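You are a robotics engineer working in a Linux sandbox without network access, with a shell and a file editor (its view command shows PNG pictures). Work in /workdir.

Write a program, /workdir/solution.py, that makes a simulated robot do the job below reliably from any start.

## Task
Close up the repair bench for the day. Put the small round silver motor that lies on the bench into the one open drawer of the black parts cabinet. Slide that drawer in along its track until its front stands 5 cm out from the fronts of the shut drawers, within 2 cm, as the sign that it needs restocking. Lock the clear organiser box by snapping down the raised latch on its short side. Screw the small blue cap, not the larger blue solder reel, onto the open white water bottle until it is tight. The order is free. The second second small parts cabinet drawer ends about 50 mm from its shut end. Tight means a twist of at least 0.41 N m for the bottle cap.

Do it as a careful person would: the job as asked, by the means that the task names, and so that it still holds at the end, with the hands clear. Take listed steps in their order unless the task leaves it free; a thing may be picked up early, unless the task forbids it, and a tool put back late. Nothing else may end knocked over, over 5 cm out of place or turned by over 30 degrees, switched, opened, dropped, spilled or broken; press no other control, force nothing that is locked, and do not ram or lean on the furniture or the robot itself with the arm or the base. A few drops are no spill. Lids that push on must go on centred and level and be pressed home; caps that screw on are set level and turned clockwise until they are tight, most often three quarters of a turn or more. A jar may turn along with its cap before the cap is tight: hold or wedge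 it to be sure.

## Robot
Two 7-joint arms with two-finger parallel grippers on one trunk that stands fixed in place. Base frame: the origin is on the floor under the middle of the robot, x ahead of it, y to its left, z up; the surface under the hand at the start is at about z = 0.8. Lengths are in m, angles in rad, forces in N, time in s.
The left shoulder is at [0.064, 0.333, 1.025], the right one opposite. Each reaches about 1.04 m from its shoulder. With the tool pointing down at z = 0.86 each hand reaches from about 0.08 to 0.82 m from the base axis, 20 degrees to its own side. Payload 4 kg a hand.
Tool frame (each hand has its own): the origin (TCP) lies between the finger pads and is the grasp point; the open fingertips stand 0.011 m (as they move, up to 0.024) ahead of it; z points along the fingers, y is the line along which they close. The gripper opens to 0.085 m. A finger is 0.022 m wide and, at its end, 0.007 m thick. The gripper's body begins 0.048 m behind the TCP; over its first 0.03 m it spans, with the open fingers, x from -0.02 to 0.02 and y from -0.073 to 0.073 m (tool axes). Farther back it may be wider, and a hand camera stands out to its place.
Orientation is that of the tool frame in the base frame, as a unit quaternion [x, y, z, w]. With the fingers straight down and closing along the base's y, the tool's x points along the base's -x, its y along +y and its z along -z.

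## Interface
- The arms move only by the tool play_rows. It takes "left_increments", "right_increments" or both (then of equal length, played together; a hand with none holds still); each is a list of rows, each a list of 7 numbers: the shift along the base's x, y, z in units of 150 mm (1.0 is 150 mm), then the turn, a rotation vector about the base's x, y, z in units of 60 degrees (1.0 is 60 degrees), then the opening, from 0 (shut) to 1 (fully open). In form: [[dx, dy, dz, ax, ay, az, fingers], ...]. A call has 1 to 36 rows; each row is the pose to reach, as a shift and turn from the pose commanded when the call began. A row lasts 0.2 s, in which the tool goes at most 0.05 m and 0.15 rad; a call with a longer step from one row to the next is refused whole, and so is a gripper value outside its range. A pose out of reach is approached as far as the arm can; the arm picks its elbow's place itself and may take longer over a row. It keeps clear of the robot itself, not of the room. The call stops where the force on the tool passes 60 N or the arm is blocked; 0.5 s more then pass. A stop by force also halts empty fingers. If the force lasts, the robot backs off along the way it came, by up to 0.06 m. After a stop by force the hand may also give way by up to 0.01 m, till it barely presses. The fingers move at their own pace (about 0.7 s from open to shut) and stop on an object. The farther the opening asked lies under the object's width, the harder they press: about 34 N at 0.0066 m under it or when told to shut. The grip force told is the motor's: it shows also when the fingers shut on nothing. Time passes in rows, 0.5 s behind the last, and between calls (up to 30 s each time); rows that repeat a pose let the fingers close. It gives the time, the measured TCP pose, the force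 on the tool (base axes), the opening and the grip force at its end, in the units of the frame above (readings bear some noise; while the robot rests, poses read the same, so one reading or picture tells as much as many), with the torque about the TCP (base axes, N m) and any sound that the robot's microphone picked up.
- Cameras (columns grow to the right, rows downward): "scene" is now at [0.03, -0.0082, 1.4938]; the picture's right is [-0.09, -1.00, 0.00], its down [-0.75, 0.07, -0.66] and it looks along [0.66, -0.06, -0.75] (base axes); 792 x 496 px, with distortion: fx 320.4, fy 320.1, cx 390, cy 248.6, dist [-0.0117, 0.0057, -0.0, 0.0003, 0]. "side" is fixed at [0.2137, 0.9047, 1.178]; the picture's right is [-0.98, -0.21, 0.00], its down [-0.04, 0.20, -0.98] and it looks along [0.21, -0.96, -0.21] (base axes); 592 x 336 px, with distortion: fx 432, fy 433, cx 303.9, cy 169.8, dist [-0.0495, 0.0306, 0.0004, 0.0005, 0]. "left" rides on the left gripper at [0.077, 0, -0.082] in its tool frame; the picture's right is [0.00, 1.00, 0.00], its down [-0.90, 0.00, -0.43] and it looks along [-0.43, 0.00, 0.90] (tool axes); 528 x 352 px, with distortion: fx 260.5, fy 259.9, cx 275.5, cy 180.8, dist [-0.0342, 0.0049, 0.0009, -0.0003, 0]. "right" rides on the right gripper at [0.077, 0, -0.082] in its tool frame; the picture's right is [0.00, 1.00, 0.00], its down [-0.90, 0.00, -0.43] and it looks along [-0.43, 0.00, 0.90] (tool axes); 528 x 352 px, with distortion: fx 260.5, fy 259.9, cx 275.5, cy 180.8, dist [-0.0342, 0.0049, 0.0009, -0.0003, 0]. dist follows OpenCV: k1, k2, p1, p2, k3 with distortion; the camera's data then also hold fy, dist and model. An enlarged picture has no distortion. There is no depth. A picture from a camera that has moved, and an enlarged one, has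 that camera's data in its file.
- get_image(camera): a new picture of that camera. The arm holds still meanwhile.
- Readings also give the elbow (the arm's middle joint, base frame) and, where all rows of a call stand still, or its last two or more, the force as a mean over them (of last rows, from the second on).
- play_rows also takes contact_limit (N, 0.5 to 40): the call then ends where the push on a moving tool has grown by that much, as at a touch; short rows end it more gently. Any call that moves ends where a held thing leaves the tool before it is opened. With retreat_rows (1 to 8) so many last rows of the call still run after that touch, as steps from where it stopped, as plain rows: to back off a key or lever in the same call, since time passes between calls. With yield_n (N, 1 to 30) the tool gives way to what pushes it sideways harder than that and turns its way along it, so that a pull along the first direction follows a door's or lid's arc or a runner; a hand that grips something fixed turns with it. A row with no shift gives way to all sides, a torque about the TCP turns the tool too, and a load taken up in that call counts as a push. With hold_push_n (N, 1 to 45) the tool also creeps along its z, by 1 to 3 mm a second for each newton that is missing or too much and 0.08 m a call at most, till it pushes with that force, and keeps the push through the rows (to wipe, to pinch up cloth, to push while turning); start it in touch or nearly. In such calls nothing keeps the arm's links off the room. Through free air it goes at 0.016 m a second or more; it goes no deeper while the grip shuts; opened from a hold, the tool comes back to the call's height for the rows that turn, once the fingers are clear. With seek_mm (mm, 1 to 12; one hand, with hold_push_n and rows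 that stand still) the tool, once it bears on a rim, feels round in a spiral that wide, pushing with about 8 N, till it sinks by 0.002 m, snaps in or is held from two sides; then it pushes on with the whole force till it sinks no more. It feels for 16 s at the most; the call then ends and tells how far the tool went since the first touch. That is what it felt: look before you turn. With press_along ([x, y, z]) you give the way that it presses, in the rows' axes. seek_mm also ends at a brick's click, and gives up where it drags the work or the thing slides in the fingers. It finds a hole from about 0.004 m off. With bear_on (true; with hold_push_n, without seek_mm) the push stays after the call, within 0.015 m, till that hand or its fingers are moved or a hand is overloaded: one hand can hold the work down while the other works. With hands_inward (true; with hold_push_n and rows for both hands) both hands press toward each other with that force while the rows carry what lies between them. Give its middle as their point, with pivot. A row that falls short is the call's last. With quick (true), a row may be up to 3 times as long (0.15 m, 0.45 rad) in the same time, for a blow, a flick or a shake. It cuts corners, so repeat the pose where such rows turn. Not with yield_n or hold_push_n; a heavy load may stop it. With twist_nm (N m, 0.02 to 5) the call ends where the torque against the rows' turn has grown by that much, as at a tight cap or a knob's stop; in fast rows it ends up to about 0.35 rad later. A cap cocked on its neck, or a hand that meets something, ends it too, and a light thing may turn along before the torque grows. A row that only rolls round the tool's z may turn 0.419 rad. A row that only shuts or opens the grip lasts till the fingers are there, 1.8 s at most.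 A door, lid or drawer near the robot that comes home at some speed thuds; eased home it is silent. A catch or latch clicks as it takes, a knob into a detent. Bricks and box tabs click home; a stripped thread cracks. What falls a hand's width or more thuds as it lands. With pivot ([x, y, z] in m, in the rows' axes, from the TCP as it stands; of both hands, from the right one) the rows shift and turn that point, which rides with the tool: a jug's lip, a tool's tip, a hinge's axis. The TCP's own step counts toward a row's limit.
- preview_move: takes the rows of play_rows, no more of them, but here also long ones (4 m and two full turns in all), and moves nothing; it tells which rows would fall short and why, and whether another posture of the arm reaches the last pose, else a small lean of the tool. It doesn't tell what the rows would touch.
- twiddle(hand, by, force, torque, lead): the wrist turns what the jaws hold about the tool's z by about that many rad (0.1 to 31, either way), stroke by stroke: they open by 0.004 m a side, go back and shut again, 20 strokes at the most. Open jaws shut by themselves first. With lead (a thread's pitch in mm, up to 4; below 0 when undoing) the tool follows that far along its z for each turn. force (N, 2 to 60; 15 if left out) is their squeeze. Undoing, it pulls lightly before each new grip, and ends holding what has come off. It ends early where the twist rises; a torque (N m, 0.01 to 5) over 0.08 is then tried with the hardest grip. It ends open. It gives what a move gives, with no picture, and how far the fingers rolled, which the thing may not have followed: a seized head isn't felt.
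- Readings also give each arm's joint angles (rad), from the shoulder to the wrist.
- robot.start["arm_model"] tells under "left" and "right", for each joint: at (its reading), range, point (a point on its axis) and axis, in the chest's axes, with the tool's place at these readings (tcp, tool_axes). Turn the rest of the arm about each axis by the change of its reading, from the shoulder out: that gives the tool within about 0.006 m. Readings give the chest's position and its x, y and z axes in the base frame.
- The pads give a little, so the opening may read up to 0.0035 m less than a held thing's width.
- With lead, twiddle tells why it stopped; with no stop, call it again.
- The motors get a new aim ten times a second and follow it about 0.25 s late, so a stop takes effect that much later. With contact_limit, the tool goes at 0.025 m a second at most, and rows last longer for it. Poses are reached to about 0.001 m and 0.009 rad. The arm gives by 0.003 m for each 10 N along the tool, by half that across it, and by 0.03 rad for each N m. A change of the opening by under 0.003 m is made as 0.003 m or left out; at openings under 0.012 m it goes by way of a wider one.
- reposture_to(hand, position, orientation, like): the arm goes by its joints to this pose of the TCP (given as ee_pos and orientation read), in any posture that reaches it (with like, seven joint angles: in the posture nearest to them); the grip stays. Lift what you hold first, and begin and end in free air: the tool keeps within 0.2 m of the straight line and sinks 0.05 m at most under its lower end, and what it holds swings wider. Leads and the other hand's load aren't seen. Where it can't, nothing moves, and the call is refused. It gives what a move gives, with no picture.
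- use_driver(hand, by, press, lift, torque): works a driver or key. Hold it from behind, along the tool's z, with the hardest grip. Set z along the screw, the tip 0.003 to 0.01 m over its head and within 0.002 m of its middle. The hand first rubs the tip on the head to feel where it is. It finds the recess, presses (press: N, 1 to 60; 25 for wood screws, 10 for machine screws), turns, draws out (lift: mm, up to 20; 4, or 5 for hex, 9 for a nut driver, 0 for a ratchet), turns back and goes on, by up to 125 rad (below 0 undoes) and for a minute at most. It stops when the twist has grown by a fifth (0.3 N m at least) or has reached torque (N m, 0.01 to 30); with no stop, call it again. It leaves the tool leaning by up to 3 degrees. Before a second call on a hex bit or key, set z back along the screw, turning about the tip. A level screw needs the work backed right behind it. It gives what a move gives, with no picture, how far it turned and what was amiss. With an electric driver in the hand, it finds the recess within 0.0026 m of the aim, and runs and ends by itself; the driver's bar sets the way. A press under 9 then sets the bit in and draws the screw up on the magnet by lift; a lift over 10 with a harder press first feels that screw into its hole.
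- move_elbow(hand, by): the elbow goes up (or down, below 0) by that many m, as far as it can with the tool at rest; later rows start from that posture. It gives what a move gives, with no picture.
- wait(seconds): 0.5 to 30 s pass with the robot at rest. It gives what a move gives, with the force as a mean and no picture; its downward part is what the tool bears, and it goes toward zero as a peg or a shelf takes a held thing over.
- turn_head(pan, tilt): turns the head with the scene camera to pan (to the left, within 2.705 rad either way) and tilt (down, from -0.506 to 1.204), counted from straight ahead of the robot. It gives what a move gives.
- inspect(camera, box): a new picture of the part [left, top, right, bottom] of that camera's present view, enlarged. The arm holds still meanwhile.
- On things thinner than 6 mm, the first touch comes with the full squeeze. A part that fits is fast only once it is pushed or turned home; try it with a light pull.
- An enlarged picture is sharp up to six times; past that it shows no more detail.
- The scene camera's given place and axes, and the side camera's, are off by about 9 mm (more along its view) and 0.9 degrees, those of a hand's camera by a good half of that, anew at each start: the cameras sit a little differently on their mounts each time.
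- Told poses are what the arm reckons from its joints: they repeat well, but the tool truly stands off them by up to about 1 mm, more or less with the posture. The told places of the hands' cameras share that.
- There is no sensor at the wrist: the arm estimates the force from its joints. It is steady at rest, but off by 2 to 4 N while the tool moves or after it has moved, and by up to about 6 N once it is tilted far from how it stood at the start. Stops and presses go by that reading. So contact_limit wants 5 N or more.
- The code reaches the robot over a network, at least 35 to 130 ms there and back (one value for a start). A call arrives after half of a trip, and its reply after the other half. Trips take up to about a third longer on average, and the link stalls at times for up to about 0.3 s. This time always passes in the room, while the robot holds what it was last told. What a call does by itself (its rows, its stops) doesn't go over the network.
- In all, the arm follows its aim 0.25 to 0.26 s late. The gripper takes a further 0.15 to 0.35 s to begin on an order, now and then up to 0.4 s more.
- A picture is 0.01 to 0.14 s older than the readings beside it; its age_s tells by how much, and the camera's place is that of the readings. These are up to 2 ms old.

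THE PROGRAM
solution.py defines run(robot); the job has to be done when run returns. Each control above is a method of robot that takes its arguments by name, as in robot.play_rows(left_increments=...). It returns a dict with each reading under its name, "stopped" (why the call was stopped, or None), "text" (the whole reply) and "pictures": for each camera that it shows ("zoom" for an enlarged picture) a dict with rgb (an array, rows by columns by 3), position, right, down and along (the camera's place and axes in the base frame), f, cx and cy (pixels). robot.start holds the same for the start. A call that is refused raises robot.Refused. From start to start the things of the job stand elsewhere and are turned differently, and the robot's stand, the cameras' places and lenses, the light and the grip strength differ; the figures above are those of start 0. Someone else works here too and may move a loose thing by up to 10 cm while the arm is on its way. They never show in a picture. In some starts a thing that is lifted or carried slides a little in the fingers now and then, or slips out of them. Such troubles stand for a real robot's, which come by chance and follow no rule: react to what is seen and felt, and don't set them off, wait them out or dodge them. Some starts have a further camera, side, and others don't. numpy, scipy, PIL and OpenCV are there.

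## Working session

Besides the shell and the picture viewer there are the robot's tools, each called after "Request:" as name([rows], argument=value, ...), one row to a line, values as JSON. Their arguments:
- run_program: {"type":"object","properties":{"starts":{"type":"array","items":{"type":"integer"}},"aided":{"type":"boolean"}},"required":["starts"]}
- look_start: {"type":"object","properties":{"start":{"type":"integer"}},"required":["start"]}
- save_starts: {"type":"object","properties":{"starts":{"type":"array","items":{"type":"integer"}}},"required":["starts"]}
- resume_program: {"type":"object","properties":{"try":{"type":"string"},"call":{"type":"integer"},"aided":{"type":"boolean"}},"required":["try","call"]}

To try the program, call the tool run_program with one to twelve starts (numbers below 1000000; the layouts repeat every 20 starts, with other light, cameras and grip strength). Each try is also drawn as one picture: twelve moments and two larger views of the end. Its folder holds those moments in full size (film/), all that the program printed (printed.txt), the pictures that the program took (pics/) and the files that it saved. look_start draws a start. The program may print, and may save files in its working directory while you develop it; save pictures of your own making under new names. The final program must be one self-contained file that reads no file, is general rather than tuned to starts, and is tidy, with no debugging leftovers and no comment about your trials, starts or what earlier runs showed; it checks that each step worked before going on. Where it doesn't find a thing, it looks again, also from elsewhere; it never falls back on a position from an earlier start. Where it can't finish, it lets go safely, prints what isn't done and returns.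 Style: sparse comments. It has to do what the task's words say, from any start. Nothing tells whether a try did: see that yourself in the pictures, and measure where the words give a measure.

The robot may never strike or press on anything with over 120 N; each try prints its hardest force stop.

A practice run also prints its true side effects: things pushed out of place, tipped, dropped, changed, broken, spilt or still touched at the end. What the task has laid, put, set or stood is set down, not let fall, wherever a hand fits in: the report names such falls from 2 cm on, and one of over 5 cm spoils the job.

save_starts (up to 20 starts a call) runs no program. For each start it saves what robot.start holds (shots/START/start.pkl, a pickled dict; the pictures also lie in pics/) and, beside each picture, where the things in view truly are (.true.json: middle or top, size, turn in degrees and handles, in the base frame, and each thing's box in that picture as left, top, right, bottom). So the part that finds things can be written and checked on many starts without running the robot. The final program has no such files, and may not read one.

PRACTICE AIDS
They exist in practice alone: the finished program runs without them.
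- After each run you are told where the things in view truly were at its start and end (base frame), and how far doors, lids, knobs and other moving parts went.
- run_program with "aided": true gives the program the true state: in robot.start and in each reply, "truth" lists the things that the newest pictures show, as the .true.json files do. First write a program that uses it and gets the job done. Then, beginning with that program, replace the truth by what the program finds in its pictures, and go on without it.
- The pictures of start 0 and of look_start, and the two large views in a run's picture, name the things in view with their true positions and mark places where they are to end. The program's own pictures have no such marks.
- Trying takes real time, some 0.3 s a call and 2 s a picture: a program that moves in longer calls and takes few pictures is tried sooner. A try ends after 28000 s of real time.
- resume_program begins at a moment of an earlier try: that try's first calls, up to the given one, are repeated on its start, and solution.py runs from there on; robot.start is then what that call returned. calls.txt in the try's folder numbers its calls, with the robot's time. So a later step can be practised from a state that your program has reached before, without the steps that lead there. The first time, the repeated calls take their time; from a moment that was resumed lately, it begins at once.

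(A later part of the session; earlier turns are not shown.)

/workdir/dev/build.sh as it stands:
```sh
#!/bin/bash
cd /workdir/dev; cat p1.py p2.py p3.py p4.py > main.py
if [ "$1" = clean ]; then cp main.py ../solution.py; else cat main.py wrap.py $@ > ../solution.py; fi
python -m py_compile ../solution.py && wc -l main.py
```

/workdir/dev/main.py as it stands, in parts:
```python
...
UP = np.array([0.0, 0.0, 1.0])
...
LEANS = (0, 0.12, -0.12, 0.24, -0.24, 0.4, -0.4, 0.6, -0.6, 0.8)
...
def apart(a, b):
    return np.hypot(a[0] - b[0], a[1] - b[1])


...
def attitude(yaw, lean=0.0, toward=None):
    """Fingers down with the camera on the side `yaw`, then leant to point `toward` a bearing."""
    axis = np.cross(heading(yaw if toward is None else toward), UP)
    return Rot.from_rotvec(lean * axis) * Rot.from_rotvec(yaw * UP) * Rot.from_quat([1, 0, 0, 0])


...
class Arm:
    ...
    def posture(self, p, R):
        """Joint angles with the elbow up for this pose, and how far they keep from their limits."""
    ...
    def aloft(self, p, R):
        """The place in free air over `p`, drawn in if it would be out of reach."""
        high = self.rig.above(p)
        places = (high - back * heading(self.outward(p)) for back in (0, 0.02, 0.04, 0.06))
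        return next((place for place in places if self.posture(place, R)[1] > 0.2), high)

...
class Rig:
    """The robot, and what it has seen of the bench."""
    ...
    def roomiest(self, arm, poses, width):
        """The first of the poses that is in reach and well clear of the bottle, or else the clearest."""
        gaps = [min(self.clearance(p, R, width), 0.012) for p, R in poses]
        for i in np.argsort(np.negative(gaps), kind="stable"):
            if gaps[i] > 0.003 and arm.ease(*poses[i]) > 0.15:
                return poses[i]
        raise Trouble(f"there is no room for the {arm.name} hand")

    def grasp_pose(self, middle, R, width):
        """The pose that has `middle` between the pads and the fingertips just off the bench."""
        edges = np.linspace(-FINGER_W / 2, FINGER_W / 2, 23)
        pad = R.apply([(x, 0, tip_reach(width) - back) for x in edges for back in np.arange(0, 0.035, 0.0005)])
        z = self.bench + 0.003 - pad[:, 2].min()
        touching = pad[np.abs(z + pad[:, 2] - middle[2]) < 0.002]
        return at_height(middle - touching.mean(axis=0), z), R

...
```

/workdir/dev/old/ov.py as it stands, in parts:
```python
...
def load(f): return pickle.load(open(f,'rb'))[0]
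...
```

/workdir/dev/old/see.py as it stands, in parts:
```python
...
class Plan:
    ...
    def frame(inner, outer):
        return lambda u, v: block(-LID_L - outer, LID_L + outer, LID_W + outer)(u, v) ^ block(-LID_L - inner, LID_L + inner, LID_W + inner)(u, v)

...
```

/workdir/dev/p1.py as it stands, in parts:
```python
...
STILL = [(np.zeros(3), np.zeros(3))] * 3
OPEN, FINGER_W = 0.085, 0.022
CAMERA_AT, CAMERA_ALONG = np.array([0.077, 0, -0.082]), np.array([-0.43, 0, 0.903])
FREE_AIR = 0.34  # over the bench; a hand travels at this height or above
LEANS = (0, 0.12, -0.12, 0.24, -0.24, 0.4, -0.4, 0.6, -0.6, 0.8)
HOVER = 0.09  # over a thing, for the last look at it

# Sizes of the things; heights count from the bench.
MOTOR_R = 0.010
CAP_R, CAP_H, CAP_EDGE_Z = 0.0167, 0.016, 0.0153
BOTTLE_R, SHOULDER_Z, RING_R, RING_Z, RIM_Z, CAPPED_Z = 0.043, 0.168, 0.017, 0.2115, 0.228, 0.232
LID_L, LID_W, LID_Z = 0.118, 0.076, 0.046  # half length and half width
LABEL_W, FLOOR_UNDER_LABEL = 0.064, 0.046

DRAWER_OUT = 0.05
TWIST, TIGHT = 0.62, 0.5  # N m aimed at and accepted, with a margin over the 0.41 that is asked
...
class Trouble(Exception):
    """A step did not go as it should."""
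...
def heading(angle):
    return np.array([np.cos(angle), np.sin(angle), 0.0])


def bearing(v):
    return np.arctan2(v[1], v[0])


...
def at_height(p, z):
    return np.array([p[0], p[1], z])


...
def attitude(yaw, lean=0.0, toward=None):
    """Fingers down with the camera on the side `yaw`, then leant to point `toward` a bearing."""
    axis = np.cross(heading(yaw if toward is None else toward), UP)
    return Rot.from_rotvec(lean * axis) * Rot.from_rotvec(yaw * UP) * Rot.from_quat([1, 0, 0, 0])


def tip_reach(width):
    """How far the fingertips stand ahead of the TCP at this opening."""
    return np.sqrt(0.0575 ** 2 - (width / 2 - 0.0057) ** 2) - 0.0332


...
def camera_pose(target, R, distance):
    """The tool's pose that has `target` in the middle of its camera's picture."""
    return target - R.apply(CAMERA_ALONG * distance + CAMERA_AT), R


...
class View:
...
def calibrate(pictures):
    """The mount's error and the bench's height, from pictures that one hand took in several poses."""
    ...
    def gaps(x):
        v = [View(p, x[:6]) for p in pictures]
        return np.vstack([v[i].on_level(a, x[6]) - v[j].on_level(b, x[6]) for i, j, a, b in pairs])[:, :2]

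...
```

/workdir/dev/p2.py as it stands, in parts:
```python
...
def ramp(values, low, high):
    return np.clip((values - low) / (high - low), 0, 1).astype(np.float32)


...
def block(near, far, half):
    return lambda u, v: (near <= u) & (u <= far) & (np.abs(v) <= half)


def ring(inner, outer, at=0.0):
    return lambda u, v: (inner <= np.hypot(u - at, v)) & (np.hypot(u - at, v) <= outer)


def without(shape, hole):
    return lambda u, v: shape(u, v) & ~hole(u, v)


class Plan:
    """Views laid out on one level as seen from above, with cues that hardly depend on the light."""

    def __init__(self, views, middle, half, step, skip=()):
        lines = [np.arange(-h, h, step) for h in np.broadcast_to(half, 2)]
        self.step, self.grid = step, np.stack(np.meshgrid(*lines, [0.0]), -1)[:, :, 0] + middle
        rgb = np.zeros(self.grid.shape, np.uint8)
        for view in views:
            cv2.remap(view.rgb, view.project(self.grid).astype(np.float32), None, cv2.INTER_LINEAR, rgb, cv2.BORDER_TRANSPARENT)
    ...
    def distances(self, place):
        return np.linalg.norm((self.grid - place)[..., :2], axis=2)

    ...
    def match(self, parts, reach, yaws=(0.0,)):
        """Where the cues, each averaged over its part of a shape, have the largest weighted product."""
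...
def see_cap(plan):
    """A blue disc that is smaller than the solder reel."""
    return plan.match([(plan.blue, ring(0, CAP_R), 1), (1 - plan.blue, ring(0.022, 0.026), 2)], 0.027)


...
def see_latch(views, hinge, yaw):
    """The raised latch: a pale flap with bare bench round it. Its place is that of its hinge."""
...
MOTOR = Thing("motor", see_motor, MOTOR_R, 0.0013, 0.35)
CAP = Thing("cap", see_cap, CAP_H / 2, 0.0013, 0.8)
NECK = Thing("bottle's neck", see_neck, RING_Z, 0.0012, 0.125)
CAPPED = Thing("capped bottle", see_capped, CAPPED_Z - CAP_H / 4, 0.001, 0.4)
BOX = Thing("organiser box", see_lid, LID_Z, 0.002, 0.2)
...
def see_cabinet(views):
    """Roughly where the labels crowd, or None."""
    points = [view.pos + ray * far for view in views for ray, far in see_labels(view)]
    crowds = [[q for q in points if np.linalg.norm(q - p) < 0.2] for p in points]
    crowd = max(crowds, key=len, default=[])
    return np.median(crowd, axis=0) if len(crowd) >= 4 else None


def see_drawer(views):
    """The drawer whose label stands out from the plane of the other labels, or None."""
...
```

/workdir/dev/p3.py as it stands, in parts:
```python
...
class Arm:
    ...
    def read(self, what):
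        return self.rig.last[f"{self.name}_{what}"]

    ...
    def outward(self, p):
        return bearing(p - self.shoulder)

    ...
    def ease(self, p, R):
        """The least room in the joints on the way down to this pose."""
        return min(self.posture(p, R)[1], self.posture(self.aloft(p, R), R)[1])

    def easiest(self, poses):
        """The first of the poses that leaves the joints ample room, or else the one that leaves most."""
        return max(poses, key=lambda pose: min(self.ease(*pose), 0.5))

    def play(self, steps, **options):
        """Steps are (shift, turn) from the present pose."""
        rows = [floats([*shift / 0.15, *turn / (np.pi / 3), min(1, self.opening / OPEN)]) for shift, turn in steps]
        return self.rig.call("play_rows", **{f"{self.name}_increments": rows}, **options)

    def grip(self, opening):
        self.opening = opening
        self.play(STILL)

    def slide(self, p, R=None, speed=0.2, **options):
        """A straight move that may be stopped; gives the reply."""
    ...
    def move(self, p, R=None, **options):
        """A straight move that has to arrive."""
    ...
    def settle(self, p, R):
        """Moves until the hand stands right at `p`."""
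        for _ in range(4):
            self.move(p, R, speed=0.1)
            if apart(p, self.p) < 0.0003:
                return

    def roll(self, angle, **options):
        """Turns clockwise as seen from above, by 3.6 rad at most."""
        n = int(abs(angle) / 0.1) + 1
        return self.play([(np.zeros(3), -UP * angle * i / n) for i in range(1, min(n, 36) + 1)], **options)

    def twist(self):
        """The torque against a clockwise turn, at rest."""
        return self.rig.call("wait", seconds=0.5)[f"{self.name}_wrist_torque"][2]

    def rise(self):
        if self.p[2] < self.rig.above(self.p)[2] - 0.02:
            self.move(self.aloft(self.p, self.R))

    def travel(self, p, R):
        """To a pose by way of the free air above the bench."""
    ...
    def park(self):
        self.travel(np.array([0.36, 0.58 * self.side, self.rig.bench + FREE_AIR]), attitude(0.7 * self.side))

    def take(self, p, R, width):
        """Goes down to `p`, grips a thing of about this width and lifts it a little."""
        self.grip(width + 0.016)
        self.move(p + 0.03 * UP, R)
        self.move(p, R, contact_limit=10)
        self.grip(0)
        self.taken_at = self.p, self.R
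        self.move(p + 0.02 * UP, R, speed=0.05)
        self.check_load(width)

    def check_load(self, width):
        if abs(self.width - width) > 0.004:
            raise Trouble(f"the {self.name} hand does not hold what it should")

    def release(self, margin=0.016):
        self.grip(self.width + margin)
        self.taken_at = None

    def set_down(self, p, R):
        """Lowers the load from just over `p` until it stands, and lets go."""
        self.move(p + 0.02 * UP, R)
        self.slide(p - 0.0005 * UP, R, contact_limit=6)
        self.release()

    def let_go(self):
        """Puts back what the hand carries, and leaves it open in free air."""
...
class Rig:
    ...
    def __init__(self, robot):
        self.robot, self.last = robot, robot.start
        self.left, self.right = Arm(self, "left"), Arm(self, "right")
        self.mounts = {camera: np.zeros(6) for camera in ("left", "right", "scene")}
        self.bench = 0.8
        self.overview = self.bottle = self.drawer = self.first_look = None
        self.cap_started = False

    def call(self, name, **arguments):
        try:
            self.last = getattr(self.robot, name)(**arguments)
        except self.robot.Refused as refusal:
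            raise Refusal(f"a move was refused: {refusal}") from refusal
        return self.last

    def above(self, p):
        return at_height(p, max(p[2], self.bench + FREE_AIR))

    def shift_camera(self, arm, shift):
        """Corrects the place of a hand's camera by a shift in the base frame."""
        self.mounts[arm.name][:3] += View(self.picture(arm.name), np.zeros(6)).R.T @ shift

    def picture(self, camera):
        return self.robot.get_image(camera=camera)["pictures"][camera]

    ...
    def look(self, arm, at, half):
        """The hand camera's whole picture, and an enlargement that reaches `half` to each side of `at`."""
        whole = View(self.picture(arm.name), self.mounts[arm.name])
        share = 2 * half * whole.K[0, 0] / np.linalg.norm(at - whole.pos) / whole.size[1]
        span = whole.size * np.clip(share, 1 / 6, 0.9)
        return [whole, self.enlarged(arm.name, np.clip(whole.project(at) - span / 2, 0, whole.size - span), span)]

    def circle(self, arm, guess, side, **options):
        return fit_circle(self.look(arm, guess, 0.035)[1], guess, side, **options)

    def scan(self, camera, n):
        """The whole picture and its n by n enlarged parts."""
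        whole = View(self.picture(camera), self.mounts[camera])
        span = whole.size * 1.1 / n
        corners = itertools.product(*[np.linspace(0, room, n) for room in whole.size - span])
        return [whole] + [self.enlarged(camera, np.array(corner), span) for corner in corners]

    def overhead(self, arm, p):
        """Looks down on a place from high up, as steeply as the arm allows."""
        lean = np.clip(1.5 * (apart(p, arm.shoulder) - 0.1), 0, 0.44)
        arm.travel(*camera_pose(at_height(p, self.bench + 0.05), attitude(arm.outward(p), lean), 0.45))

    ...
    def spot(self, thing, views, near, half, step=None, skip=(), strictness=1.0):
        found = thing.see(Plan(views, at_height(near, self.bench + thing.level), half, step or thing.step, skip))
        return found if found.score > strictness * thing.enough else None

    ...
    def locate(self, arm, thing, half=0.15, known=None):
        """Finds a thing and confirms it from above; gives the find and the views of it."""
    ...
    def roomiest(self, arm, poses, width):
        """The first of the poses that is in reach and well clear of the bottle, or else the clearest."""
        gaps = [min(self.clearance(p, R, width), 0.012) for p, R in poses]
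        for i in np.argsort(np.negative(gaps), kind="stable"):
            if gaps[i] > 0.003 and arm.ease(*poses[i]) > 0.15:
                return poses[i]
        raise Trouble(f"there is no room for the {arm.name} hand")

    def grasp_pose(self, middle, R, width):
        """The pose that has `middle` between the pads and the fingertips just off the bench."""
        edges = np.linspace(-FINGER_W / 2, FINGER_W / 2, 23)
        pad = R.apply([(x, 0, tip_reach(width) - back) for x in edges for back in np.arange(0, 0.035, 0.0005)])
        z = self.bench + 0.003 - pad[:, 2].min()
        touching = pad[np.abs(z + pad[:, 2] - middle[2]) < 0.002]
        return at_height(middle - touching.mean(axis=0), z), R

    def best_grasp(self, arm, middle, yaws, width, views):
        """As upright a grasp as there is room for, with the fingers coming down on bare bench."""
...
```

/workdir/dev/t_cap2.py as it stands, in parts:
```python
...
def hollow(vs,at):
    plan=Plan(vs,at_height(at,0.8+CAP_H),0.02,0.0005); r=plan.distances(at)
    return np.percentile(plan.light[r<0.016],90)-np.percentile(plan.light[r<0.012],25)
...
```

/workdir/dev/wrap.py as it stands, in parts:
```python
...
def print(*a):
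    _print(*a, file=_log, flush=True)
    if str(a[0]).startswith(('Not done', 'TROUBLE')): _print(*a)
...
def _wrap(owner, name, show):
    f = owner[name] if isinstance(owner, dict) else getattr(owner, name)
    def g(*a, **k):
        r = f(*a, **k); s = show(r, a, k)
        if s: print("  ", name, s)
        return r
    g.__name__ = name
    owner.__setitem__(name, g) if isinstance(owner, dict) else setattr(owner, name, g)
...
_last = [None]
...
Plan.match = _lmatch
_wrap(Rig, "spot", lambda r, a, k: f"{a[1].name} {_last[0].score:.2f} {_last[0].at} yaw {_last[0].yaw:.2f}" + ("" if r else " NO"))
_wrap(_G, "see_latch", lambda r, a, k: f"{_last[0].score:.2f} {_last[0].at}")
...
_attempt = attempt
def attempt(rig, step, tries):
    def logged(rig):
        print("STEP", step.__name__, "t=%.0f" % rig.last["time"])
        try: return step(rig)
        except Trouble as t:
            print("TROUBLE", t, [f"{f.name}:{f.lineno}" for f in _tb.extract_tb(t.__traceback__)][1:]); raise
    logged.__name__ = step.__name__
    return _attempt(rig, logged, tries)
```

```bash
cd /workdir/dev; cat > t_mreach.py <<'E'
from main import *
import pickle,json,glob
class Rb: start=pickle.load(open('/workdir/shots/0/start.pkl','rb'))
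rig=Rig(Rb); arm=rig.right
for s in range(20):
    T={}
    for f in glob.glob(f'/workdir/shots/{s}/**/*.true.json',recursive=True):
        d=json.load(open(f)); d=d if isinstance(d,list) else d.get('things',d)
        for t in d: T[t['name']]=t
    m=T.get('rumble motor'); b=T['water bottle']['centre']; c=T.get('bottle cap',{}).get('centre')
    if m is None: print(s,'no motor'); continue
    rig.bottle=np.array(b); mid=np.array(m['centre']); y=np.radians(m['yaw'])
    out=[]
    for off in (0,np.pi/2):
        ch=sorted(itertools.product(LEANS,[y+off,y+off+np.pi]),key=lambda c:abs(c[0]))
        try:
            p,R=rig.roomiest(arm,[rig.grasp_pose(mid,attitude(yw,l),0.02) for l,yw in ch],0.036); out.append('%.2f'%np.arcsin(R.apply([1,0,0])[2]))
        except Trouble: out.append('none')
    print(s,m['centre'],m['yaw'],'d %.2f'%apart(mid,arm.shoulder),out,'bottle',b[:2],'cap',c and c[:2], 'cb %.2f'%apart(b,c) if c else '')
E
timeout 300 python t_mreach.py
```

```text
0 [0.375, 0.052, 0.81] -94.0 d 0.50 ['0.00', '0.00'] bottle [0.442, 0.17] cap [0.32, -0.04] cb 0.24
1 [0.423, -0.067, 0.81] -151.0 d 0.45 ['0.00', '0.00'] bottle [0.555, 0.224] cap [0.32, 0.01] cb 0.32
2 [0.465, -0.201, 0.81] 159.0 d 0.42 ['0.00', '0.00'] bottle [0.413, 0.336] cap [0.37, 0.01] cb 0.33
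3 [0.327, 0.058, 0.81] 28.0 d 0.47 ['0.00', '0.00'] bottle [0.568, 0.185] cap [0.37, -0.04] cb 0.30
4 [0.39, -0.138, 0.81] 153.0 d 0.38 ['0.00', '0.00'] bottle [0.334, 0.083] cap [0.32, -0.04] cb 0.12
5 [0.401, -0.424, 0.81] -145.0 d 0.35 ['0.00', '0.00'] bottle [0.491, 0.156] cap [0.32, -0.04] cb 0.26
6 [0.473, -0.034, 0.81] -178.0 d 0.51 ['0.00', '0.00'] bottle [0.276, 0.333] cap [0.32, -0.04] cb 0.38
7 [0.334, -0.257, 0.81] -65.0 d 0.28 ['0.00', '0.00'] bottle [0.537, 0.161] cap [0.37, -0.04] cb 0.26
8 [0.285, -0.424, 0.81] -167.0 d 0.24 ['0.12', '0.12'] bottle [0.349, 0.118] cap [0.32, -0.09] cb 0.21
9 [0.239, -0.392, 0.81] 90.0 d 0.19 ['none', 'none'] bottle [0.378, 0.007] cap [0.27, -0.04] cb 0.12
10 [0.331, -0.014, 0.81] -40.0 d 0.42 ['0.00', '0.00'] bottle [0.36, 0.169] cap [0.32, -0.09] cb 0.26
11 [0.471, -0.286, 0.81] -62.0 d 0.41 ['0.00', '0.00'] bottle [0.384, 0.163] cap [0.37, -0.09] cb 0.25
12 [0.26, -0.242, 0.81] -90.0 d 0.22 ['0.40', '-0.24'] bottle [0.392, 0.288] cap [0.32, -0.04] cb 0.34
13 [0.273, -0.317, 0.81] 180.0 d 0.21 ['-0.24', '0.60'] bottle [0.413, 0.264] cap [0.37, 0.01] cb 0.26
14 [0.363, -0.248, 0.81] 169.0 d 0.31 ['0.00', '0.00'] bottle [0.299, 0.052] cap [0.32, -0.04] cb 0.09
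15 [0.382, -0.306, 0.81] -31.0 d 0.32 ['0.00', '0.00'] bottle [0.389, 0.325] cap [0.37, -0.04] cb 0.37
16 [0.373, -0.02, 0.81] 58.0 d 0.44 ['-0.12', '0.00'] bottle [0.428, 0.095] cap [0.32, -0.04] cb 0.17
17 [0.224, -0.063, 0.81] 157.0 d 0.32 ['0.00', '0.12'] bottle [0.342, 0.012] cap [0.27, -0.09] cb 0.12
18 [0.249, -0.229, 0.81] 165.0 d 0.21 ['0.24', '0.24'] bottle [0.249, 0.24] cap [0.32, -0.04] cb 0.29
19 [0.404, -0.254, 0.81] 151.0 d 0.35 ['0.00', '0.00'] bottle [0.309, 0.046] cap [0.37, -0.04] cb 0.11
```

```bash
cd /workdir/dev; cat > t_m9.py <<'E'
from main import *
import pickle
class Rb: start=pickle.load(open('/workdir/shots/0/start.pkl','rb'))
rig=Rig(Rb); arm=rig.right
np.set_printoptions(precision=2,suppress=True,linewidth=170)
mid=np.array([0.239,-0.392,0.81])
for y in (np.pi/2,-np.pi/2):
  for l in (0,0.24,-0.24,0.4,-0.4,0.6,-0.6,0.8):
    p,R=rig.grasp_pose(mid,attitude(y,l),0.02)
    a=arm.posture(p,R); b=arm.posture(arm.aloft(p,R),R); c=arm.posture(p+0.07*UP,R)
    print('%.1f %.2f'%(y,l),a[0],'%.2f'%a[1],'| hover %.2f'%c[1],'| aloft',b[0],'%.2f'%b[1])
E
timeout 100 python t_m9.py; python - <<'E'
import json,glob
for f in glob.glob('/workdir/shots/9/**/*scene.true.json',recursive=True):
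    d=json.load(open(f)); d=d if isinstance(d,list) else d.get('things',d)
    for t in d:
        if t['name'] in('rumble motor','rear cover','repair ticket','cleaning brush','flex film bag'): print(t)
E
ls /workdir/shots/9/pics
```

```text
1.6 0.00 [-0.34  0.22  0.    2.61 -0.    0.32  1.91] -0.08 | hover 0.06 | aloft [-0.34 -0.3   0.    1.8   0.    1.64  1.91] 0.40
1.6 0.24 [-0.67  0.3   0.    2.51 -0.39  0.52  2.6 ] 0.02 | hover 0.14 | aloft [-0.67 -0.21  0.    1.77 -0.19  1.73  2.22] 0.31
1.6 -0.24 [0.08 0.24 0.   2.64 0.72 0.37 0.79] -0.11 | hover 0.02 | aloft [ 0.08 -0.32  0.    1.84  0.24  1.64  1.5 ] 0.40
1.6 0.40 [-0.82  0.39  0.    2.43 -0.45  0.67  2.79] 0.10 | hover 0.20 | aloft [-0.82 -0.13  0.    1.75 -0.28  1.81  2.36] 0.24
1.6 -0.40 [0.34 0.32 0.   2.64 0.89 0.49 0.37] -0.11 | hover 0.02 | aloft [ 0.34 -0.3   0.    1.88  0.38  1.7   1.25] 0.35
1.6 0.60 [-0.94  0.54  0.    2.32 -0.46  0.84  2.92] 0.13 | hover 0.26 | aloft [-0.94 -0.02  0.    1.75 -0.36  1.9   2.48] 0.15
1.6 -0.60 [0.58 0.48 0.   2.59 0.91 0.64 0.1 ] -0.06 | hover 0.03 | aloft [ 0.58 -0.23  0.    1.93  0.5   1.78  1.01] 0.26
1.6 0.80 [-1.03  0.69  0.    2.21 -0.45  1.01  3.  ] 0.06 | hover 0.16 | aloft [-1.03  0.1   0.    1.76 -0.42  1.98  2.57] 0.07
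-1.6 0.00 [-0.34  0.22  0.    2.61  0.    0.32 -1.23] -0.08 | hover 0.06 | aloft [-0.34 -0.3   0.    1.8   0.    1.64 -1.23] 0.40
-1.6 0.24 [ 0.08  0.24  0.    2.64  0.72  0.37 -2.34] -0.11 | hover 0.02 | aloft [ 0.08 -0.32  0.    1.84  0.24  1.64 -1.64] 0.40
-1.6 -0.24 [-0.67  0.3   0.    2.51 -0.39  0.52 -0.55] 0.02 | hover 0.14 | aloft [-0.67 -0.21  0.    1.77 -0.19  1.73 -0.92] 0.31
-1.6 0.40 [ 0.34  0.32  0.    2.64  0.89  0.49 -2.77] -0.11 | hover 0.02 | aloft [ 0.34 -0.3   0.    1.88  0.38  1.69 -1.89] 0.35
-1.6 -0.40 [-0.82  0.39  0.    2.43 -0.45  0.67 -0.35] 0.10 | hover 0.20 | aloft [-0.82 -0.13  0.    1.75 -0.28  1.81 -0.78] 0.24
-1.6 0.60 [ 0.58  0.48  0.    2.59  0.91  0.64 -3.04] -0.06 | hover 0.03 | aloft [ 0.58 -0.23  0.    1.93  0.5   1.78 -2.13] 0.26
-1.6 -0.60 [-0.94  0.54  0.    2.32 -0.46  0.84 -0.22] 0.21 | hover 0.27 | aloft [-0.94 -0.02  0.    1.75 -0.36  1.9  -0.66] 0.15
-1.6 0.80 [0.75 0.66 0.   2.52 0.84 0.78 3.1 ] -0.05 | hover 0.06 | aloft [ 0.75 -0.13  0.    1.98  0.58  1.86 -2.32] 0.19
{'name': 'rumble motor', 'centre': [0.239, -0.392, 0.81], 'size': [0.028, 0.02, 0.02], 'yaw': 90.0, 'tilt': 0, 'foot_top_z': [0.8, 0.82], 'box': [585, 374, 604, 385]}
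{'name': 'rear cover', 'centre': [0.48, -0.23, 0.808], 'size': [0.075, 0.045, 0.016], 'yaw': -101.0, 'tilt': 0, 'foot_top_z': [0.8, 0.816], 'box': [482, 265, 513, 285]}
000_left.json
000_left.png
000_left.true.json
000_right.json
000_right.png
000_right.true.json
000_scene.json
000_scene.png
000_scene.true.json
000_side.json
000_side.png
000_side.true.json
```

```bash
cd /workdir/dev; cp p1.py p2.py p3.py p4.py old/ 2>/dev/null; python - <<'E'
import re
def sub(f,a,b):
    s=open(f).read(); assert s.count(a)==1,(f,a,s.count(a)); open(f,'w').write(s.replace(a,b))
sub('p2.py','''    """A blue disc that is smaller than the solder reel."""
    return plan.match([(plan.blue, ring(0, CAP_R), 1), (1 - plan.blue, ring(0.022, 0.026), 2)], 0.027)
''','''    """A blue disc that is smaller than the solder reel. Only on its side does it have a yaw, that of its axis."""
    flat = plan.match([(plan.blue, ring(0, 0.016), 3), (1 - plan.blue, ring(0.019, 0.024), 1.5)], 0.025)
    ends = without(block(-0.008, 0.008, 0.026), block(-1, 1, 0.021))
    faces = without(block(-0.017, 0.017, 0.012), block(-0.012, 0.012, 1))
    parts = [(plan.blue, block(-0.007, 0.007, 0.016), 6), (1 - plan.blue, ends, 4), (1 - plan.blue, faces, 2)]
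    return better(flat._replace(yaw=None), plan.match(parts, 0.028, np.arange(0, np.pi, 0.2)))


def is_upright(cap, views):
    """Lying flat, and evenly lit rather than hollow."""
    plan = Plan(views, cap.at + CAP_H / 2 * UP, 0.02, 0.0005)
    radii = plan.distances(cap.at)
    shade = np.percentile(plan.light[radii < 0.016], 90) - np.percentile(plan.light[radii < 0.012], 25)
    return cap.yaw is None and shade < 0.25
''')
sub('p2.py','''class Plan:''','''def better(*finds):
    return max(finds, key=lambda found: found.score)


class Plan:''')
sub('p2.py','CAP_H / 2, 0.0013, 0.8)','CAP_H / 2, 0.0013, 0.7)')

sub('p1.py','''def tip_reach(''','''def spin(angle):
    return Rot.from_rotvec(angle * UP)


def camera_yaw(R):
    return bearing(R.apply([1, 0, 0]))


def tip_reach(''')
sub('p1.py','Rot.from_rotvec(yaw * UP) * Rot.from_quat','spin(yaw) * Rot.from_quat')

sub('p3.py','''        if self.p[2] < self.rig.above(self.p)[2] - 0.02:
            self.move(self.aloft(self.p, self.R))
''','''        """Up into free air; a hand that leans too far for that straightens on the way."""
        if self.p[2] < self.rig.bench + FREE_AIR - 0.02:
            R = self.R
            if self.posture(self.aloft(self.p, R), R)[1] < 0:
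                self.move(self.p + 0.04 * UP)
                R = attitude(bearing(R.apply([0, 1, 0])) + np.pi / 2)
            self.move(self.aloft(self.p, R), R)
''')
sub('p3.py','''        self.move(p, R, contact_limit=10)
        self.grip(0)
        self.taken_at = self.p, self.R
        self.move(p + 0.02 * UP, R, speed=0.05)
''','''        self.slide(p, R, contact_limit=10)
        if self.p[2] > p[2] + 0.008:
            raise Trouble(f"the {self.name} fingers came down on something")
        self.grip(0)
        self.taken_at = self.p, self.R
        self.move(p + 0.025 * UP, R, speed=0.05)
''')
sub('p3.py','''        for i in np.argsort(np.negative(gaps), kind="stable"):
            if gaps[i] > 0.003 and arm.ease(*poses[i]) > 0.15:
                return poses[i]
''','''        for margin, i in itertools.product((0.15, 0.06), np.argsort(np.negative(gaps), kind="stable")):
            if gaps[i] > 0.003 and arm.ease(*poses[i]) > margin:
                return poses[i]
''')
sub('p3.py','''    def grasp_pose(''','''    def clear_place(self, arm, leaving):
        """The middle of the widest bare patch on the near part of the bench, not counting the thing at `leaving`."""
        middle = np.array([0.38, -0.08, self.bench])
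        self.overhead(arm, middle)
        plan = Plan(self.look(arm, middle, 0.2), middle, 0.25, 0.002)
        bare = (cv2.blur(plan.bare * plan.allowed, (5, 5)) > 0.4) | (plan.distances(leaving) < 0.04)
        room = cv2.distanceTransform(bare.astype(np.uint8), cv2.DIST_L2, 5) * plan.step
        room = np.minimum(room, (plan.distances(self.bottle) - 0.08) / 2) * (plan.distances(middle) < 0.12)
        return plan.grid[np.unravel_index(room.argmax(), room.shape)]

    def grasp_pose(''')
sub('p3.py','''        self.overview = self.bottle = self.drawer = self.first_look = None
        self.cap_started = False
''','''        self.overview = self.bottle = self.drawer = self.empty_drawer = None
        self.latch_clicked = self.cap_started = False
''')
E
cat > p4.py <<'E'
# ---------------------------------------------------------------- the steps

def get_ready(rig):
    """Calibrates both hand cameras and finds the bottle, which the hands have to keep clear of."""
    heights = []
    for arm, other in ((rig.left, rig.right), (rig.right, rig.left)):
        other.park()
        pictures = [rig.robot.start["pictures"][arm.name]]
        for x, y, yaw, lean, toward in CALIBRATION_VIEWS:
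            R = attitude(yaw * arm.side, lean, toward * arm.side)
            distance = (FREE_AIR + R.apply(CAMERA_AT)[2]) / -R.apply(CAMERA_ALONG)[2]
            arm.travel(*camera_pose(np.array([x, y * arm.side, rig.bench]), R, distance))
            pictures.append(rig.picture(arm.name))
        rig.mounts[arm.name], height = calibrate(pictures)
        heights.append(height)
    rig.bench = np.mean(heights)
    rig.bottle = rig.locate(rig.left, NECK)[0].at


def find_latch(rig):
    """The raised latch on one of the box's short sides, or None if looks from over both show none."""
    arm = rig.left
    lid, views = rig.locate(arm, BOX, 0.29)
    ends = [(lid.at + heading(yaw) * (LID_L + 0.003), yaw) for yaw in (lid.yaw, lid.yaw + np.pi)]
    latches = [see_latch(views, *end) for end in ends]
    for hinge, yaw in ends:
        if not any(latches):
            rig.overhead(arm, hinge)
            latches.append(see_latch(rig.look(arm, hinge, 0.07), hinge, yaw))
    return better(*filter(None, latches)) if any(latches) else None


def press_latch(rig, latch):
    """Presses the flap's tip down with the shut fingers until it clicks."""
    arm, out = rig.left, heading(latch.yaw)
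    attitudes = [attitude(latch.yaw + np.pi + turn, lean, latch.yaw + np.pi / 2)
                 for lean in (0, 0.3, -0.3) for turn in (0, 0.3, -0.3, 0.6, -0.6)]
    p, R = rig.roomiest(arm, [(latch.at + 0.023 * out, R) for R in attitudes], 0)
    arm.grip(0)
    arm.travel(p + 0.07 * UP, R)
    latch = see_latch(rig.look(arm, latch.at, 0.06), latch.at, latch.yaw)
    if latch is None:
        raise Trouble("the box is no longer where it was")
    for further in (0, 0.001, 0.002, 0.003):
        p = latch.at + (0.023 - further) * out
        arm.move(p + 0.04 * UP, R)
        reply = arm.slide(p - 3 * further * UP, R, contact_limit=15)
        rig.latch_clicked = "click" in str(reply.get("heard"))
        on_lid = arm.p[2] > p[2] + 0.02
        arm.move(p + 0.04 * UP, R)
        if rig.latch_clicked or on_lid:
            break
    arm.let_go()


def lock_box(rig):
    rig.right.park()
    latch = find_latch(rig)
    if latch is not None:
        press_latch(rig, latch)
        latch = find_latch(rig)
    if latch is not None or not rig.latch_clicked:
        raise Trouble("the latch was not seen and heard to snap down")


def find_drawer(rig):
    """Measures the open drawer from several places before the cabinet."""
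    arm = rig.right
    rig.left.park()

    def measure(target, facing):
        views = []
        for turn, height in CABINET_VIEWS:
            p = at_height(target - 0.28 * heading(facing + turn), rig.bench + height)
            arm.travel(p, attitude(facing + 0.6 * turn, 1.05))
            views.append(rig.look(arm, target, 0.15)[1])
            drawer = see_drawer(views)
            if drawer is not None:
                return drawer
        return None

    drawer, surveys = rig.drawer, rig.surveys(arm)
    if drawer is not None:
        drawer = measure(drawer.label + drawer.inward * drawer.out / 2, bearing(drawer.inward))
    while drawer is None:
        survey = next(surveys, None)
        if survey is None:
            raise Trouble("the open drawer was not found")
        cabinet = see_cabinet(survey)
        if cabinet is not None:
            drawer = measure(cabinet, arm.outward(cabinet))
    rig.drawer = drawer
    return drawer


def pick_motor(rig):
    """Gives the height of the grasp over the bench."""
    arm, width = rig.right, 2 * MOTOR_R
    motor, views = rig.locate(arm, MOTOR)
    p, R = rig.best_grasp(arm, motor.at, [motor.yaw, motor.yaw + np.pi], width, views)
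    arm.travel(p + 0.07 * UP, R)
    near = rig.spot(MOTOR, rig.look(arm, motor.at, 0.04), motor.at, 0.045, step=0.0005)
    if near is None or apart(near.at, motor.at) > 0.012 or np.cos(near.yaw - motor.yaw) < 0.9:
        raise Trouble("the motor is no longer where it was")
    arm.take(*rig.grasp_pose(near.at, spin(np.sin(near.yaw - motor.yaw)) * R, width), width)
    return arm.taken_at[0][2] - rig.bench


def motor_in_drawer(rig, place, R):
    """Whether something has appeared in the drawer since the first look into it."""
    arm = rig.right
    arm.travel(arm.aloft(place, R), R)
    plan = Plan(rig.look(arm, place, 0.07), place + MOTOR_R * UP, 0.065, 0.0005)
    if rig.empty_drawer is None:
        rig.empty_drawer = plan.light
    change = ramp(np.abs(plan.light - rig.empty_drawer), 0.1, 0.3)
    return plan.match([(change, ring(0, MOTOR_R), 1)], 0.011).score > 0.25


def store_motor(rig):
    arm = rig.right
    drawer = rig.drawer or find_drawer(rig)
    R = attitude(bearing(drawer.inward), 0.44)
    place = drawer.label + 0.052 * drawer.inward - FLOOR_UNDER_LABEL * UP
    if motor_in_drawer(rig, place, R):
        return
    grasp_height = pick_motor(rig)
    arm.travel(place + 0.1 * UP, R)
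    arm.check_load(2 * MOTOR_R)
    arm.slide(place + (grasp_height + 0.002) * UP, R, contact_limit=6)
    if arm.p[2] > place[2] + grasp_height + 0.02:
        raise Trouble("the hand was stopped above the drawer")
    arm.check_load(2 * MOTOR_R)
    arm.release(0.006)
    arm.move(place + 0.1 * UP, R, speed=0.05)
    arm.let_go()
    if not motor_in_drawer(rig, place, R):
        raise Trouble("the motor is not seen in the drawer")


def set_drawer(rig):
    """Pushes the drawer in by its label, and measures it again."""
    arm = rig.right
    drawer = find_drawer(rig)
    excess = drawer.out - DRAWER_OUT
    if excess > 0.008:
        R = attitude(bearing(drawer.inward), 0.6)
        touch = drawer.label + 0.003 * UP - R.apply([FINGER_W / 2, 0, tip_reach(0)])
        before = touch - 0.025 * drawer.inward
        arm.grip(0)
        arm.travel(before, R)
        arm.slide(touch + excess * drawer.inward, R, contact_limit=25)
        arm.move(before, R)
        arm.let_go()
        drawer = find_drawer(rig)
    if abs(drawer.out - DRAWER_OUT) > 0.014:
        raise Trouble(f"the drawer stands {drawer.out * 100:.1f} cm out")


def carry_cap(rig, middle, p, R):
    """Takes the cap in the pose given and stands it on a clear patch, which it gives."""
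    arm = rig.left
    place = at_height(rig.clear_place(arm, middle), middle[2])
    arm.travel(p + 0.05 * UP, R)
    arm.take(p, R, 2 * CAP_R)
    turn = spin(arm.outward(place) + np.pi / 2 - camera_yaw(R))
    p, R = place + turn.apply(arm.taken_at[0] - middle), turn * R
    arm.travel(p + 0.05 * UP, R)
    arm.set_down(p, R)
    return place


def turning_poses(rig, middle, yaw):
    """Two poses with the same hold on the cap: lying flat, and on its side with the upper face toward `yaw`."""
    flat = at_height(middle, rig.bench + CAP_H / 2)
    p, R = rig.grasp_pose(flat, attitude(yaw, 0.95), 2 * CAP_R)
    quarter = Rot.from_rotvec(np.pi / 2 * heading(yaw + np.pi / 2))
    return (p, R), (at_height(middle, rig.bench + CAP_R) + quarter.apply(p - flat), quarter * R)


def tip_cap(rig, cap):
    """Rolls the cap over by a quarter turn, always the same way round."""
    arm = rig.left
    yaw = arm.outward(cap.at) + np.pi / 2
    if cap.yaw is None:
        start, end = turning_poses(rig, cap.at, yaw)
    else:
        yaw = cap.yaw + np.pi * (np.cos(cap.yaw - yaw) > 0)
        end, start = turning_poses(rig, cap.at, yaw)
    arm.travel(cap.at + 0.1 * UP, attitude(yaw))
    arm.move(start[0] + 0.05 * UP, start[1])
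    arm.take(*start, 2 * CAP_R)
    arm.move(end[0] + 0.025 * UP, end[1])
    arm.set_down(*end)
    arm.move(end[0] + 0.04 * UP)
    arm.move(cap.at + 0.1 * UP, attitude(yaw))


def ready_cap(rig):
    """Sees to it that the cap stands upright where it can be taken from straight above; gives it and that grasp."""
    arm, place = rig.left, None
    for _ in range(7):
        cap, views = rig.locate(arm, CAP, known=place)
        if cap.yaw is None:
            middle, yaws = cap.at, arm.outward(cap.at) + np.array(sorted(np.arange(-2.4, 2.5, 0.2), key=lambda a: abs(a - 1)))
        else:
            middle, yaws = at_height(cap.at, rig.bench + CAP_R), [cap.yaw, cap.yaw + np.pi]
        p, R = rig.best_grasp(arm, middle, yaws, 2 * CAP_R, views)
        if is_upright(cap, views) and R.apply(UP)[2] < -0.999:
            return middle, p, R
        if place is None or apart(place, middle) > 0.04:
            place = carry_cap(rig, middle, p, R)
        else:
            tip_cap(rig, cap)
        arm.let_go()
    raise Trouble("the cap could not be stood upright")


def pick_cap(rig):
    """Gives the middle of the cap's top in the tool's frame."""
    arm, width = rig.left, 2 * CAP_R
    middle, p, R = ready_cap(rig)
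    arm.travel(p + (HOVER - 0.01) * UP, R)
    top = rig.circle(arm, at_height(middle, rig.bench + CAP_EDGE_Z), 1)
    arm.take(*rig.grasp_pose(at_height(top, middle[2]), R, width), width)
    p, R = arm.taken_at
    return R.inv().apply(top - p) * [1, 0, 1]


def wound_back(arm, p):
    """Fingers down over `p`, with the wrist at the start of its clockwise range."""
    return attitude(arm.outward(p) + 2.6)


def centre_on_neck(rig):
    """Measures the neck from opposite sides, which also shows what is left of the camera's error."""
    arm = rig.left
    neck, seen = rig.locate(arm, NECK, known=rig.bottle)[0].at, []
    for turn in (np.pi, 0):
        arm.travel(neck + HOVER * UP, spin(-turn) * wound_back(arm, neck))
        seen.append(rig.circle(arm, neck, -1))
    error = (seen[0] - seen[1]) / 2
    if np.linalg.norm(error) > 0.0035:
        raise Trouble("the bottle moved while it was measured")
    rig.shift_camera(arm, error)
    rig.bottle = seen[1] + error


def start_cap(rig):
    """Sets the cap on the neck and runs it on a little."""
    arm = rig.left
    rig.right.park()
    centre_on_neck(rig)
    held = pick_cap(rig)
    R = wound_back(arm, rig.bottle)
    arm.travel(rig.bottle + HOVER * UP, R)
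    arm.check_load(2 * CAP_R)
    top = arm.p + arm.R.apply(held)
    if apart(rig.circle(arm, top, 1, arc=1.1), top) > 0.0018:
        raise Trouble("the cap has slid in the fingers")
    rig.bottle = rig.circle(arm, rig.bottle, -1)
    on_rim = at_height(rig.bottle, rig.bench + RIM_Z + CAP_EDGE_Z) - R.apply(held)
    seated, missed = on_rim[2] - 0.006, on_rim[2] - 0.017
    arm.settle(on_rim + 0.005 * UP, R)
    arm.slide(on_rim - 0.02 * UP, R, contact_limit=6)
    for reach in (3, 5):
        arm.check_load(2 * CAP_R)
        if arm.p[2] < missed:
            break
        if arm.p[2] > seated:
            arm.play(STILL, hold_push_n=8, seek_mm=reach)
        arm.roll(1.2, hold_push_n=8)
    if not missed < arm.p[2] < seated:
        raise Trouble("the cap did not go down on the neck")
    rig.bottle, rig.cap_started = arm.p, True
    arm.release()


def hold_bottle(rig):
    """Takes the bottle by its shoulder with the level right hand, while the left one watches."""
    arm, watcher = rig.right, rig.left
    capped = rig.locate(watcher, CAPPED, known=rig.bottle)[0]
    top = rig.circle(watcher, at_height(capped.at, rig.bench + CAPPED_Z), 1)
    rig.bottle = hold = at_height(top, rig.bench + SHOULDER_Z)
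    sides = arm.outward(hold) + np.arange(0.3, 1.35, 0.1)
    R = arm.easiest([(hold, attitude(a - np.pi, np.pi / 2, a)) for a in sides])[1]
    beyond = bearing(R.apply(UP)) + np.array([0, 0.4, -0.4, 0.8, -0.8])
    watcher.travel(*watcher.easiest([(hold + 0.18 * heading(a) + 0.18 * UP, attitude(a)) for a in beyond]))
    arm.travel(hold + 0.23 * UP, R)
    plan = Plan(rig.look(watcher, top, 0.04), top, 0.02, 0.0005)
    if plan.blue[plan.distances(top) < CAP_R].mean() < 0.8:
        raise Trouble("the bottle is no longer where it was")
    arm.move(hold + 0.13 * UP, R, speed=0.12)
    arm.slide(hold, R, contact_limit=10)
    if arm.p[2] > hold[2] + 0.008:
        raise Trouble("the right hand was stopped above the bottle's shoulder")
    arm.grip(0)
    if arm.width < 0.07:
        raise Trouble("the right hand did not get hold of the bottle")


def turn_cap(rig, top):
    """One stroke of the left wrist; gives the twist that the cap held at its end."""
    arm = rig.left
    R = wound_back(arm, top)
    arm.grip(2 * CAP_R + 0.016)
    arm.move(top + 0.03 * UP, R)
    arm.move(top + 0.009 * UP, R, contact_limit=10)
    arm.grip(0)
    arm.check_load(2 * CAP_R)
    slack = arm.twist()
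    if any(arm.roll(2.2, twist_nm=0.35, hold_push_n=5)["stopped"] for _ in range(2)):
        for _ in range(10):
            if arm.twist() - slack > TWIST:
                break
            arm.roll(0.06)
    held = arm.twist()
    arm.release()
    return held - arm.twist()


def cap_bottle(rig):
    arm = rig.left
    if not rig.cap_started:
        start_cap(rig)
    hold_bottle(rig)
    top = at_height(rig.bottle, rig.bench + CAPPED_Z)
    for _ in range(4):
        arm.travel(top + HOVER * UP, wound_back(arm, top))
        top = rig.circle(arm, top, 1)
        if turn_cap(rig, top) > TIGHT:
            return
    raise Trouble("the cap did not come tight")


def clear_hands(rig):
    """Lets go of everything and moves both hands aside; gives whether that worked."""
    for _ in range(3):
        try:
            for arm in (rig.left, rig.right):
                arm.let_go()
                arm.park()
            return True
        except Trouble:
            continue
    return False


def attempt(rig, step, what):
    """Runs a step, afresh after each trouble; gives whether it is done."""
    for _ in range(TRIES):
        try:
            step(rig)
            return True
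        except (Trouble, ValueError, IndexError, cv2.error) as trouble:
            reason = trouble
        finally:
            clear_hands(rig)
    print(f"Not done: {what} ({reason}).")
    return False


def run(robot):
    rig = Rig(robot)
    if attempt(rig, get_ready, "any part of the job"):
        attempt(rig, lock_box, "locking the organiser box")
        attempt(rig, store_motor, "putting the motor into the drawer")
        attempt(rig, set_drawer, "setting the drawer 5 cm out")
        attempt(rig, cap_bottle, "screwing the cap on tight")
    if not clear_hands(rig):
        print("Not done: moving the hands clear.")
E
python - <<'E'
def sub(f,a,b):
    s=open(f).read(); assert s.count(a)==1,(f,a,s.count(a)); open(f,'w').write(s.replace(a,b))
sub('p1.py','''HOVER = 0.09  # over a thing, for the last look at it
''','''HOVER = 0.09  # over a thing, for the last look at it
TRIES = 6

# The x and y looked at, then the hand's yaw, lean and bearing of the lean; mirrored for the right hand.
CALIBRATION_VIEWS = ((0.55, 0.15, -2.1, 0, 0), (0.6, 0.05, -1.0, 0.5, 0), (0.6, 0.1, 0.1, 0.65, -0.7),
                     (0.55, 0.2, 1.2, 0.4, 0.6), (0.62, 0.1, 0.2, 0.9, 0.1))
# The angle off the cabinet's normal and the hand's height.
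CABINET_VIEWS = ((-0.45, 0.36), (-0.1, 0.34), (0.2, 0.4), (0.05, 0.47), (-0.28, 0.44), (-0.6, 0.46))
''')
sub('wrap.py','''_wrap(Rig, "spot", lambda r, a, k: f"{a[1].name} {_last[0].score:.2f} {_last[0].at} yaw {_last[0].yaw:.2f}" + ("" if r else " NO"))''',
'''_better = better
def better(*f):
    _last[0] = _better(*f); return _last[0]
_wrap(Rig, "spot", lambda r, a, k: f"{a[1].name} {_last[0].score:.2f} {_last[0].at} yaw {_last[0].yaw and round(_last[0].yaw, 2)}" + ("" if r else " NO"))
_wrap(Rig, "clear_place", lambda r, a, k: f"{r}")
_wrap(_G, "is_upright", lambda r, a, k: f"{r}")
_wrap(_G, "turn_cap", lambda r, a, k: f"twist {r:.2f}")
_wrap(_G, "motor_in_drawer", lambda r, a, k: f"{r} {_last[0].score:.2f}")''')
sub('wrap.py','def attempt(rig, step, tries):','def attempt(rig, step, what):')
sub('wrap.py','except Trouble as t:','except Exception as t:')
sub('wrap.py','return _attempt(rig, logged, tries)','return _attempt(rig, logged, what)')
E
grep -h "contact_limit': 15" ../runs/019_*/log.txt | cut -c1-150 | head; grep -h "   blue" ../runs/019_*/log.txt | tr '\n' ' '
```

```text
   t=128 play_ l {'contact_limit': 15} p=[0.6471 0.3044 0.8479] w=0.0 F=[-0.9, -3.2, 0.7] Tz=-0.01 q7=-1.618 click 
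   t=137 play_ l {'contact_limit': 15} p=[0.5968 0.2548 0.8465] w=0.0 F=[0.2, 0.2, 0.5] Tz=0.05 q7=-1.674 click 
   t=134 play_ l {'contact_limit': 15} p=[0.5466 0.3038 0.8444] w=0.0 F=[-0.7, -0.8, 1.2] Tz=0.04 q7=-1.628 click 
   t=126 play_ l {'contact_limit': 15} p=[0.5973 0.2553 0.8461] w=0.0 F=[0.7, 1.3, 1.0] Tz=0.15 q7=-1.712 click 
   t=134 play_ l {'contact_limit': 15} p=[0.6469 0.2536 0.8465] w=0.0 F=[-1.2, 0.2, 0.1] Tz=-0.17 q7=-1.698 click 
   t=126 play_ l {'contact_limit': 15} p=[0.5962 0.3011 0.8457] w=0.0 F=[2.7, -0.5, 1.1] Tz=-0.05 q7=-1.587  
   t=131 play_ l {'contact_limit': 15} p=[0.5953 0.3024 0.8424] w=0.0 F=[2.2, 0.2, -0.1] Tz=0.02 q7=-1.578 click 
   t=133 play_ l {'contact_limit': 15} p=[0.6466 0.3537 0.8455] w=0.0 F=[0.6, 0.3, 0.2] Tz=-0.02 q7=-1.511  
   t=138 play_ l {'contact_limit': 15} p=[0.6471 0.354  0.8434] w=0.0 F=[-0.2, 1.2, 0.3] Tz=-0.03 q7=-1.531 click 
   t=133 play_ l {'contact_limit': 15} p=[0.5979 0.3054 0.8463] w=0.0 F=[-1.7, -0.1, 1.5] Tz=0.05 q7=-1.616 click 
   blue 0.9478339    blue 0.9325448    blue 0.98875225    blue 0.99189746    blue 0.98925513    blue 0.9954241    blue 0.99500215 
```

```bash
cd /workdir/dev; cat > x_rec.py <<'E'
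import pickle
def run(robot):
    rig = Rig(robot); D = {}
    get_ready(rig); rig.right.park(); arm = rig.left
    n = 1 if rig.bottle[1] > 0.25 else 2
    for _ in range(n):
        tip_cap(rig, rig.locate(arm, CAP)[0]); arm.let_go()
    attempt(rig, cap_bottle, "cap")
    arm = rig.right
    m = rig.locate(arm, MOTOR)[0]
    yaw = m.yaw + np.pi
    p, R = rig.grasp_pose(m.at, attitude(yaw, 0.9), 0.02)
    quarter = Rot.from_rotvec(np.pi / 2 * heading(yaw + np.pi / 2))
    q, Q = m.at + 0.002 * UP + quarter.apply(p - m.at), quarter * R
    arm.travel(m.at + 0.1 * UP, attitude(yaw)); arm.move(p + 0.05 * UP, R); arm.take(p, R, 0.02)
    arm.move(q + 0.025 * UP, Q); arm.set_down(q, Q); arm.let_go()
    rig.overhead(arm, m.at)
    t = [t for t in robot.get_image(camera=arm.name)["truth"] if t["name"] == "rumble motor"][0]; print("TRUTH", t)
    at = np.array(t["centre"]); S = dict(over=rig.look(arm, at, 0.15), near=[])
    for a in (1.5, 0.3, -0.9):
        arm.travel(at + 0.09 * UP, attitude(arm.outward(at) + a)); S["near"] += rig.look(arm, at, 0.04)
    arm.park(); rig.call("turn_head", pan=0.0, tilt=0.85); S["head"] = rig.scan("scene", 3)
    D = {k: [vars(x) for x in v] for k, v in S.items()}; D["bench"] = rig.bench; D["truth"] = t
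    pickle.dump(D, open("data.pkl", "wb"))
E
./build.sh x_rec.py
```

```text
1109 main.py
```

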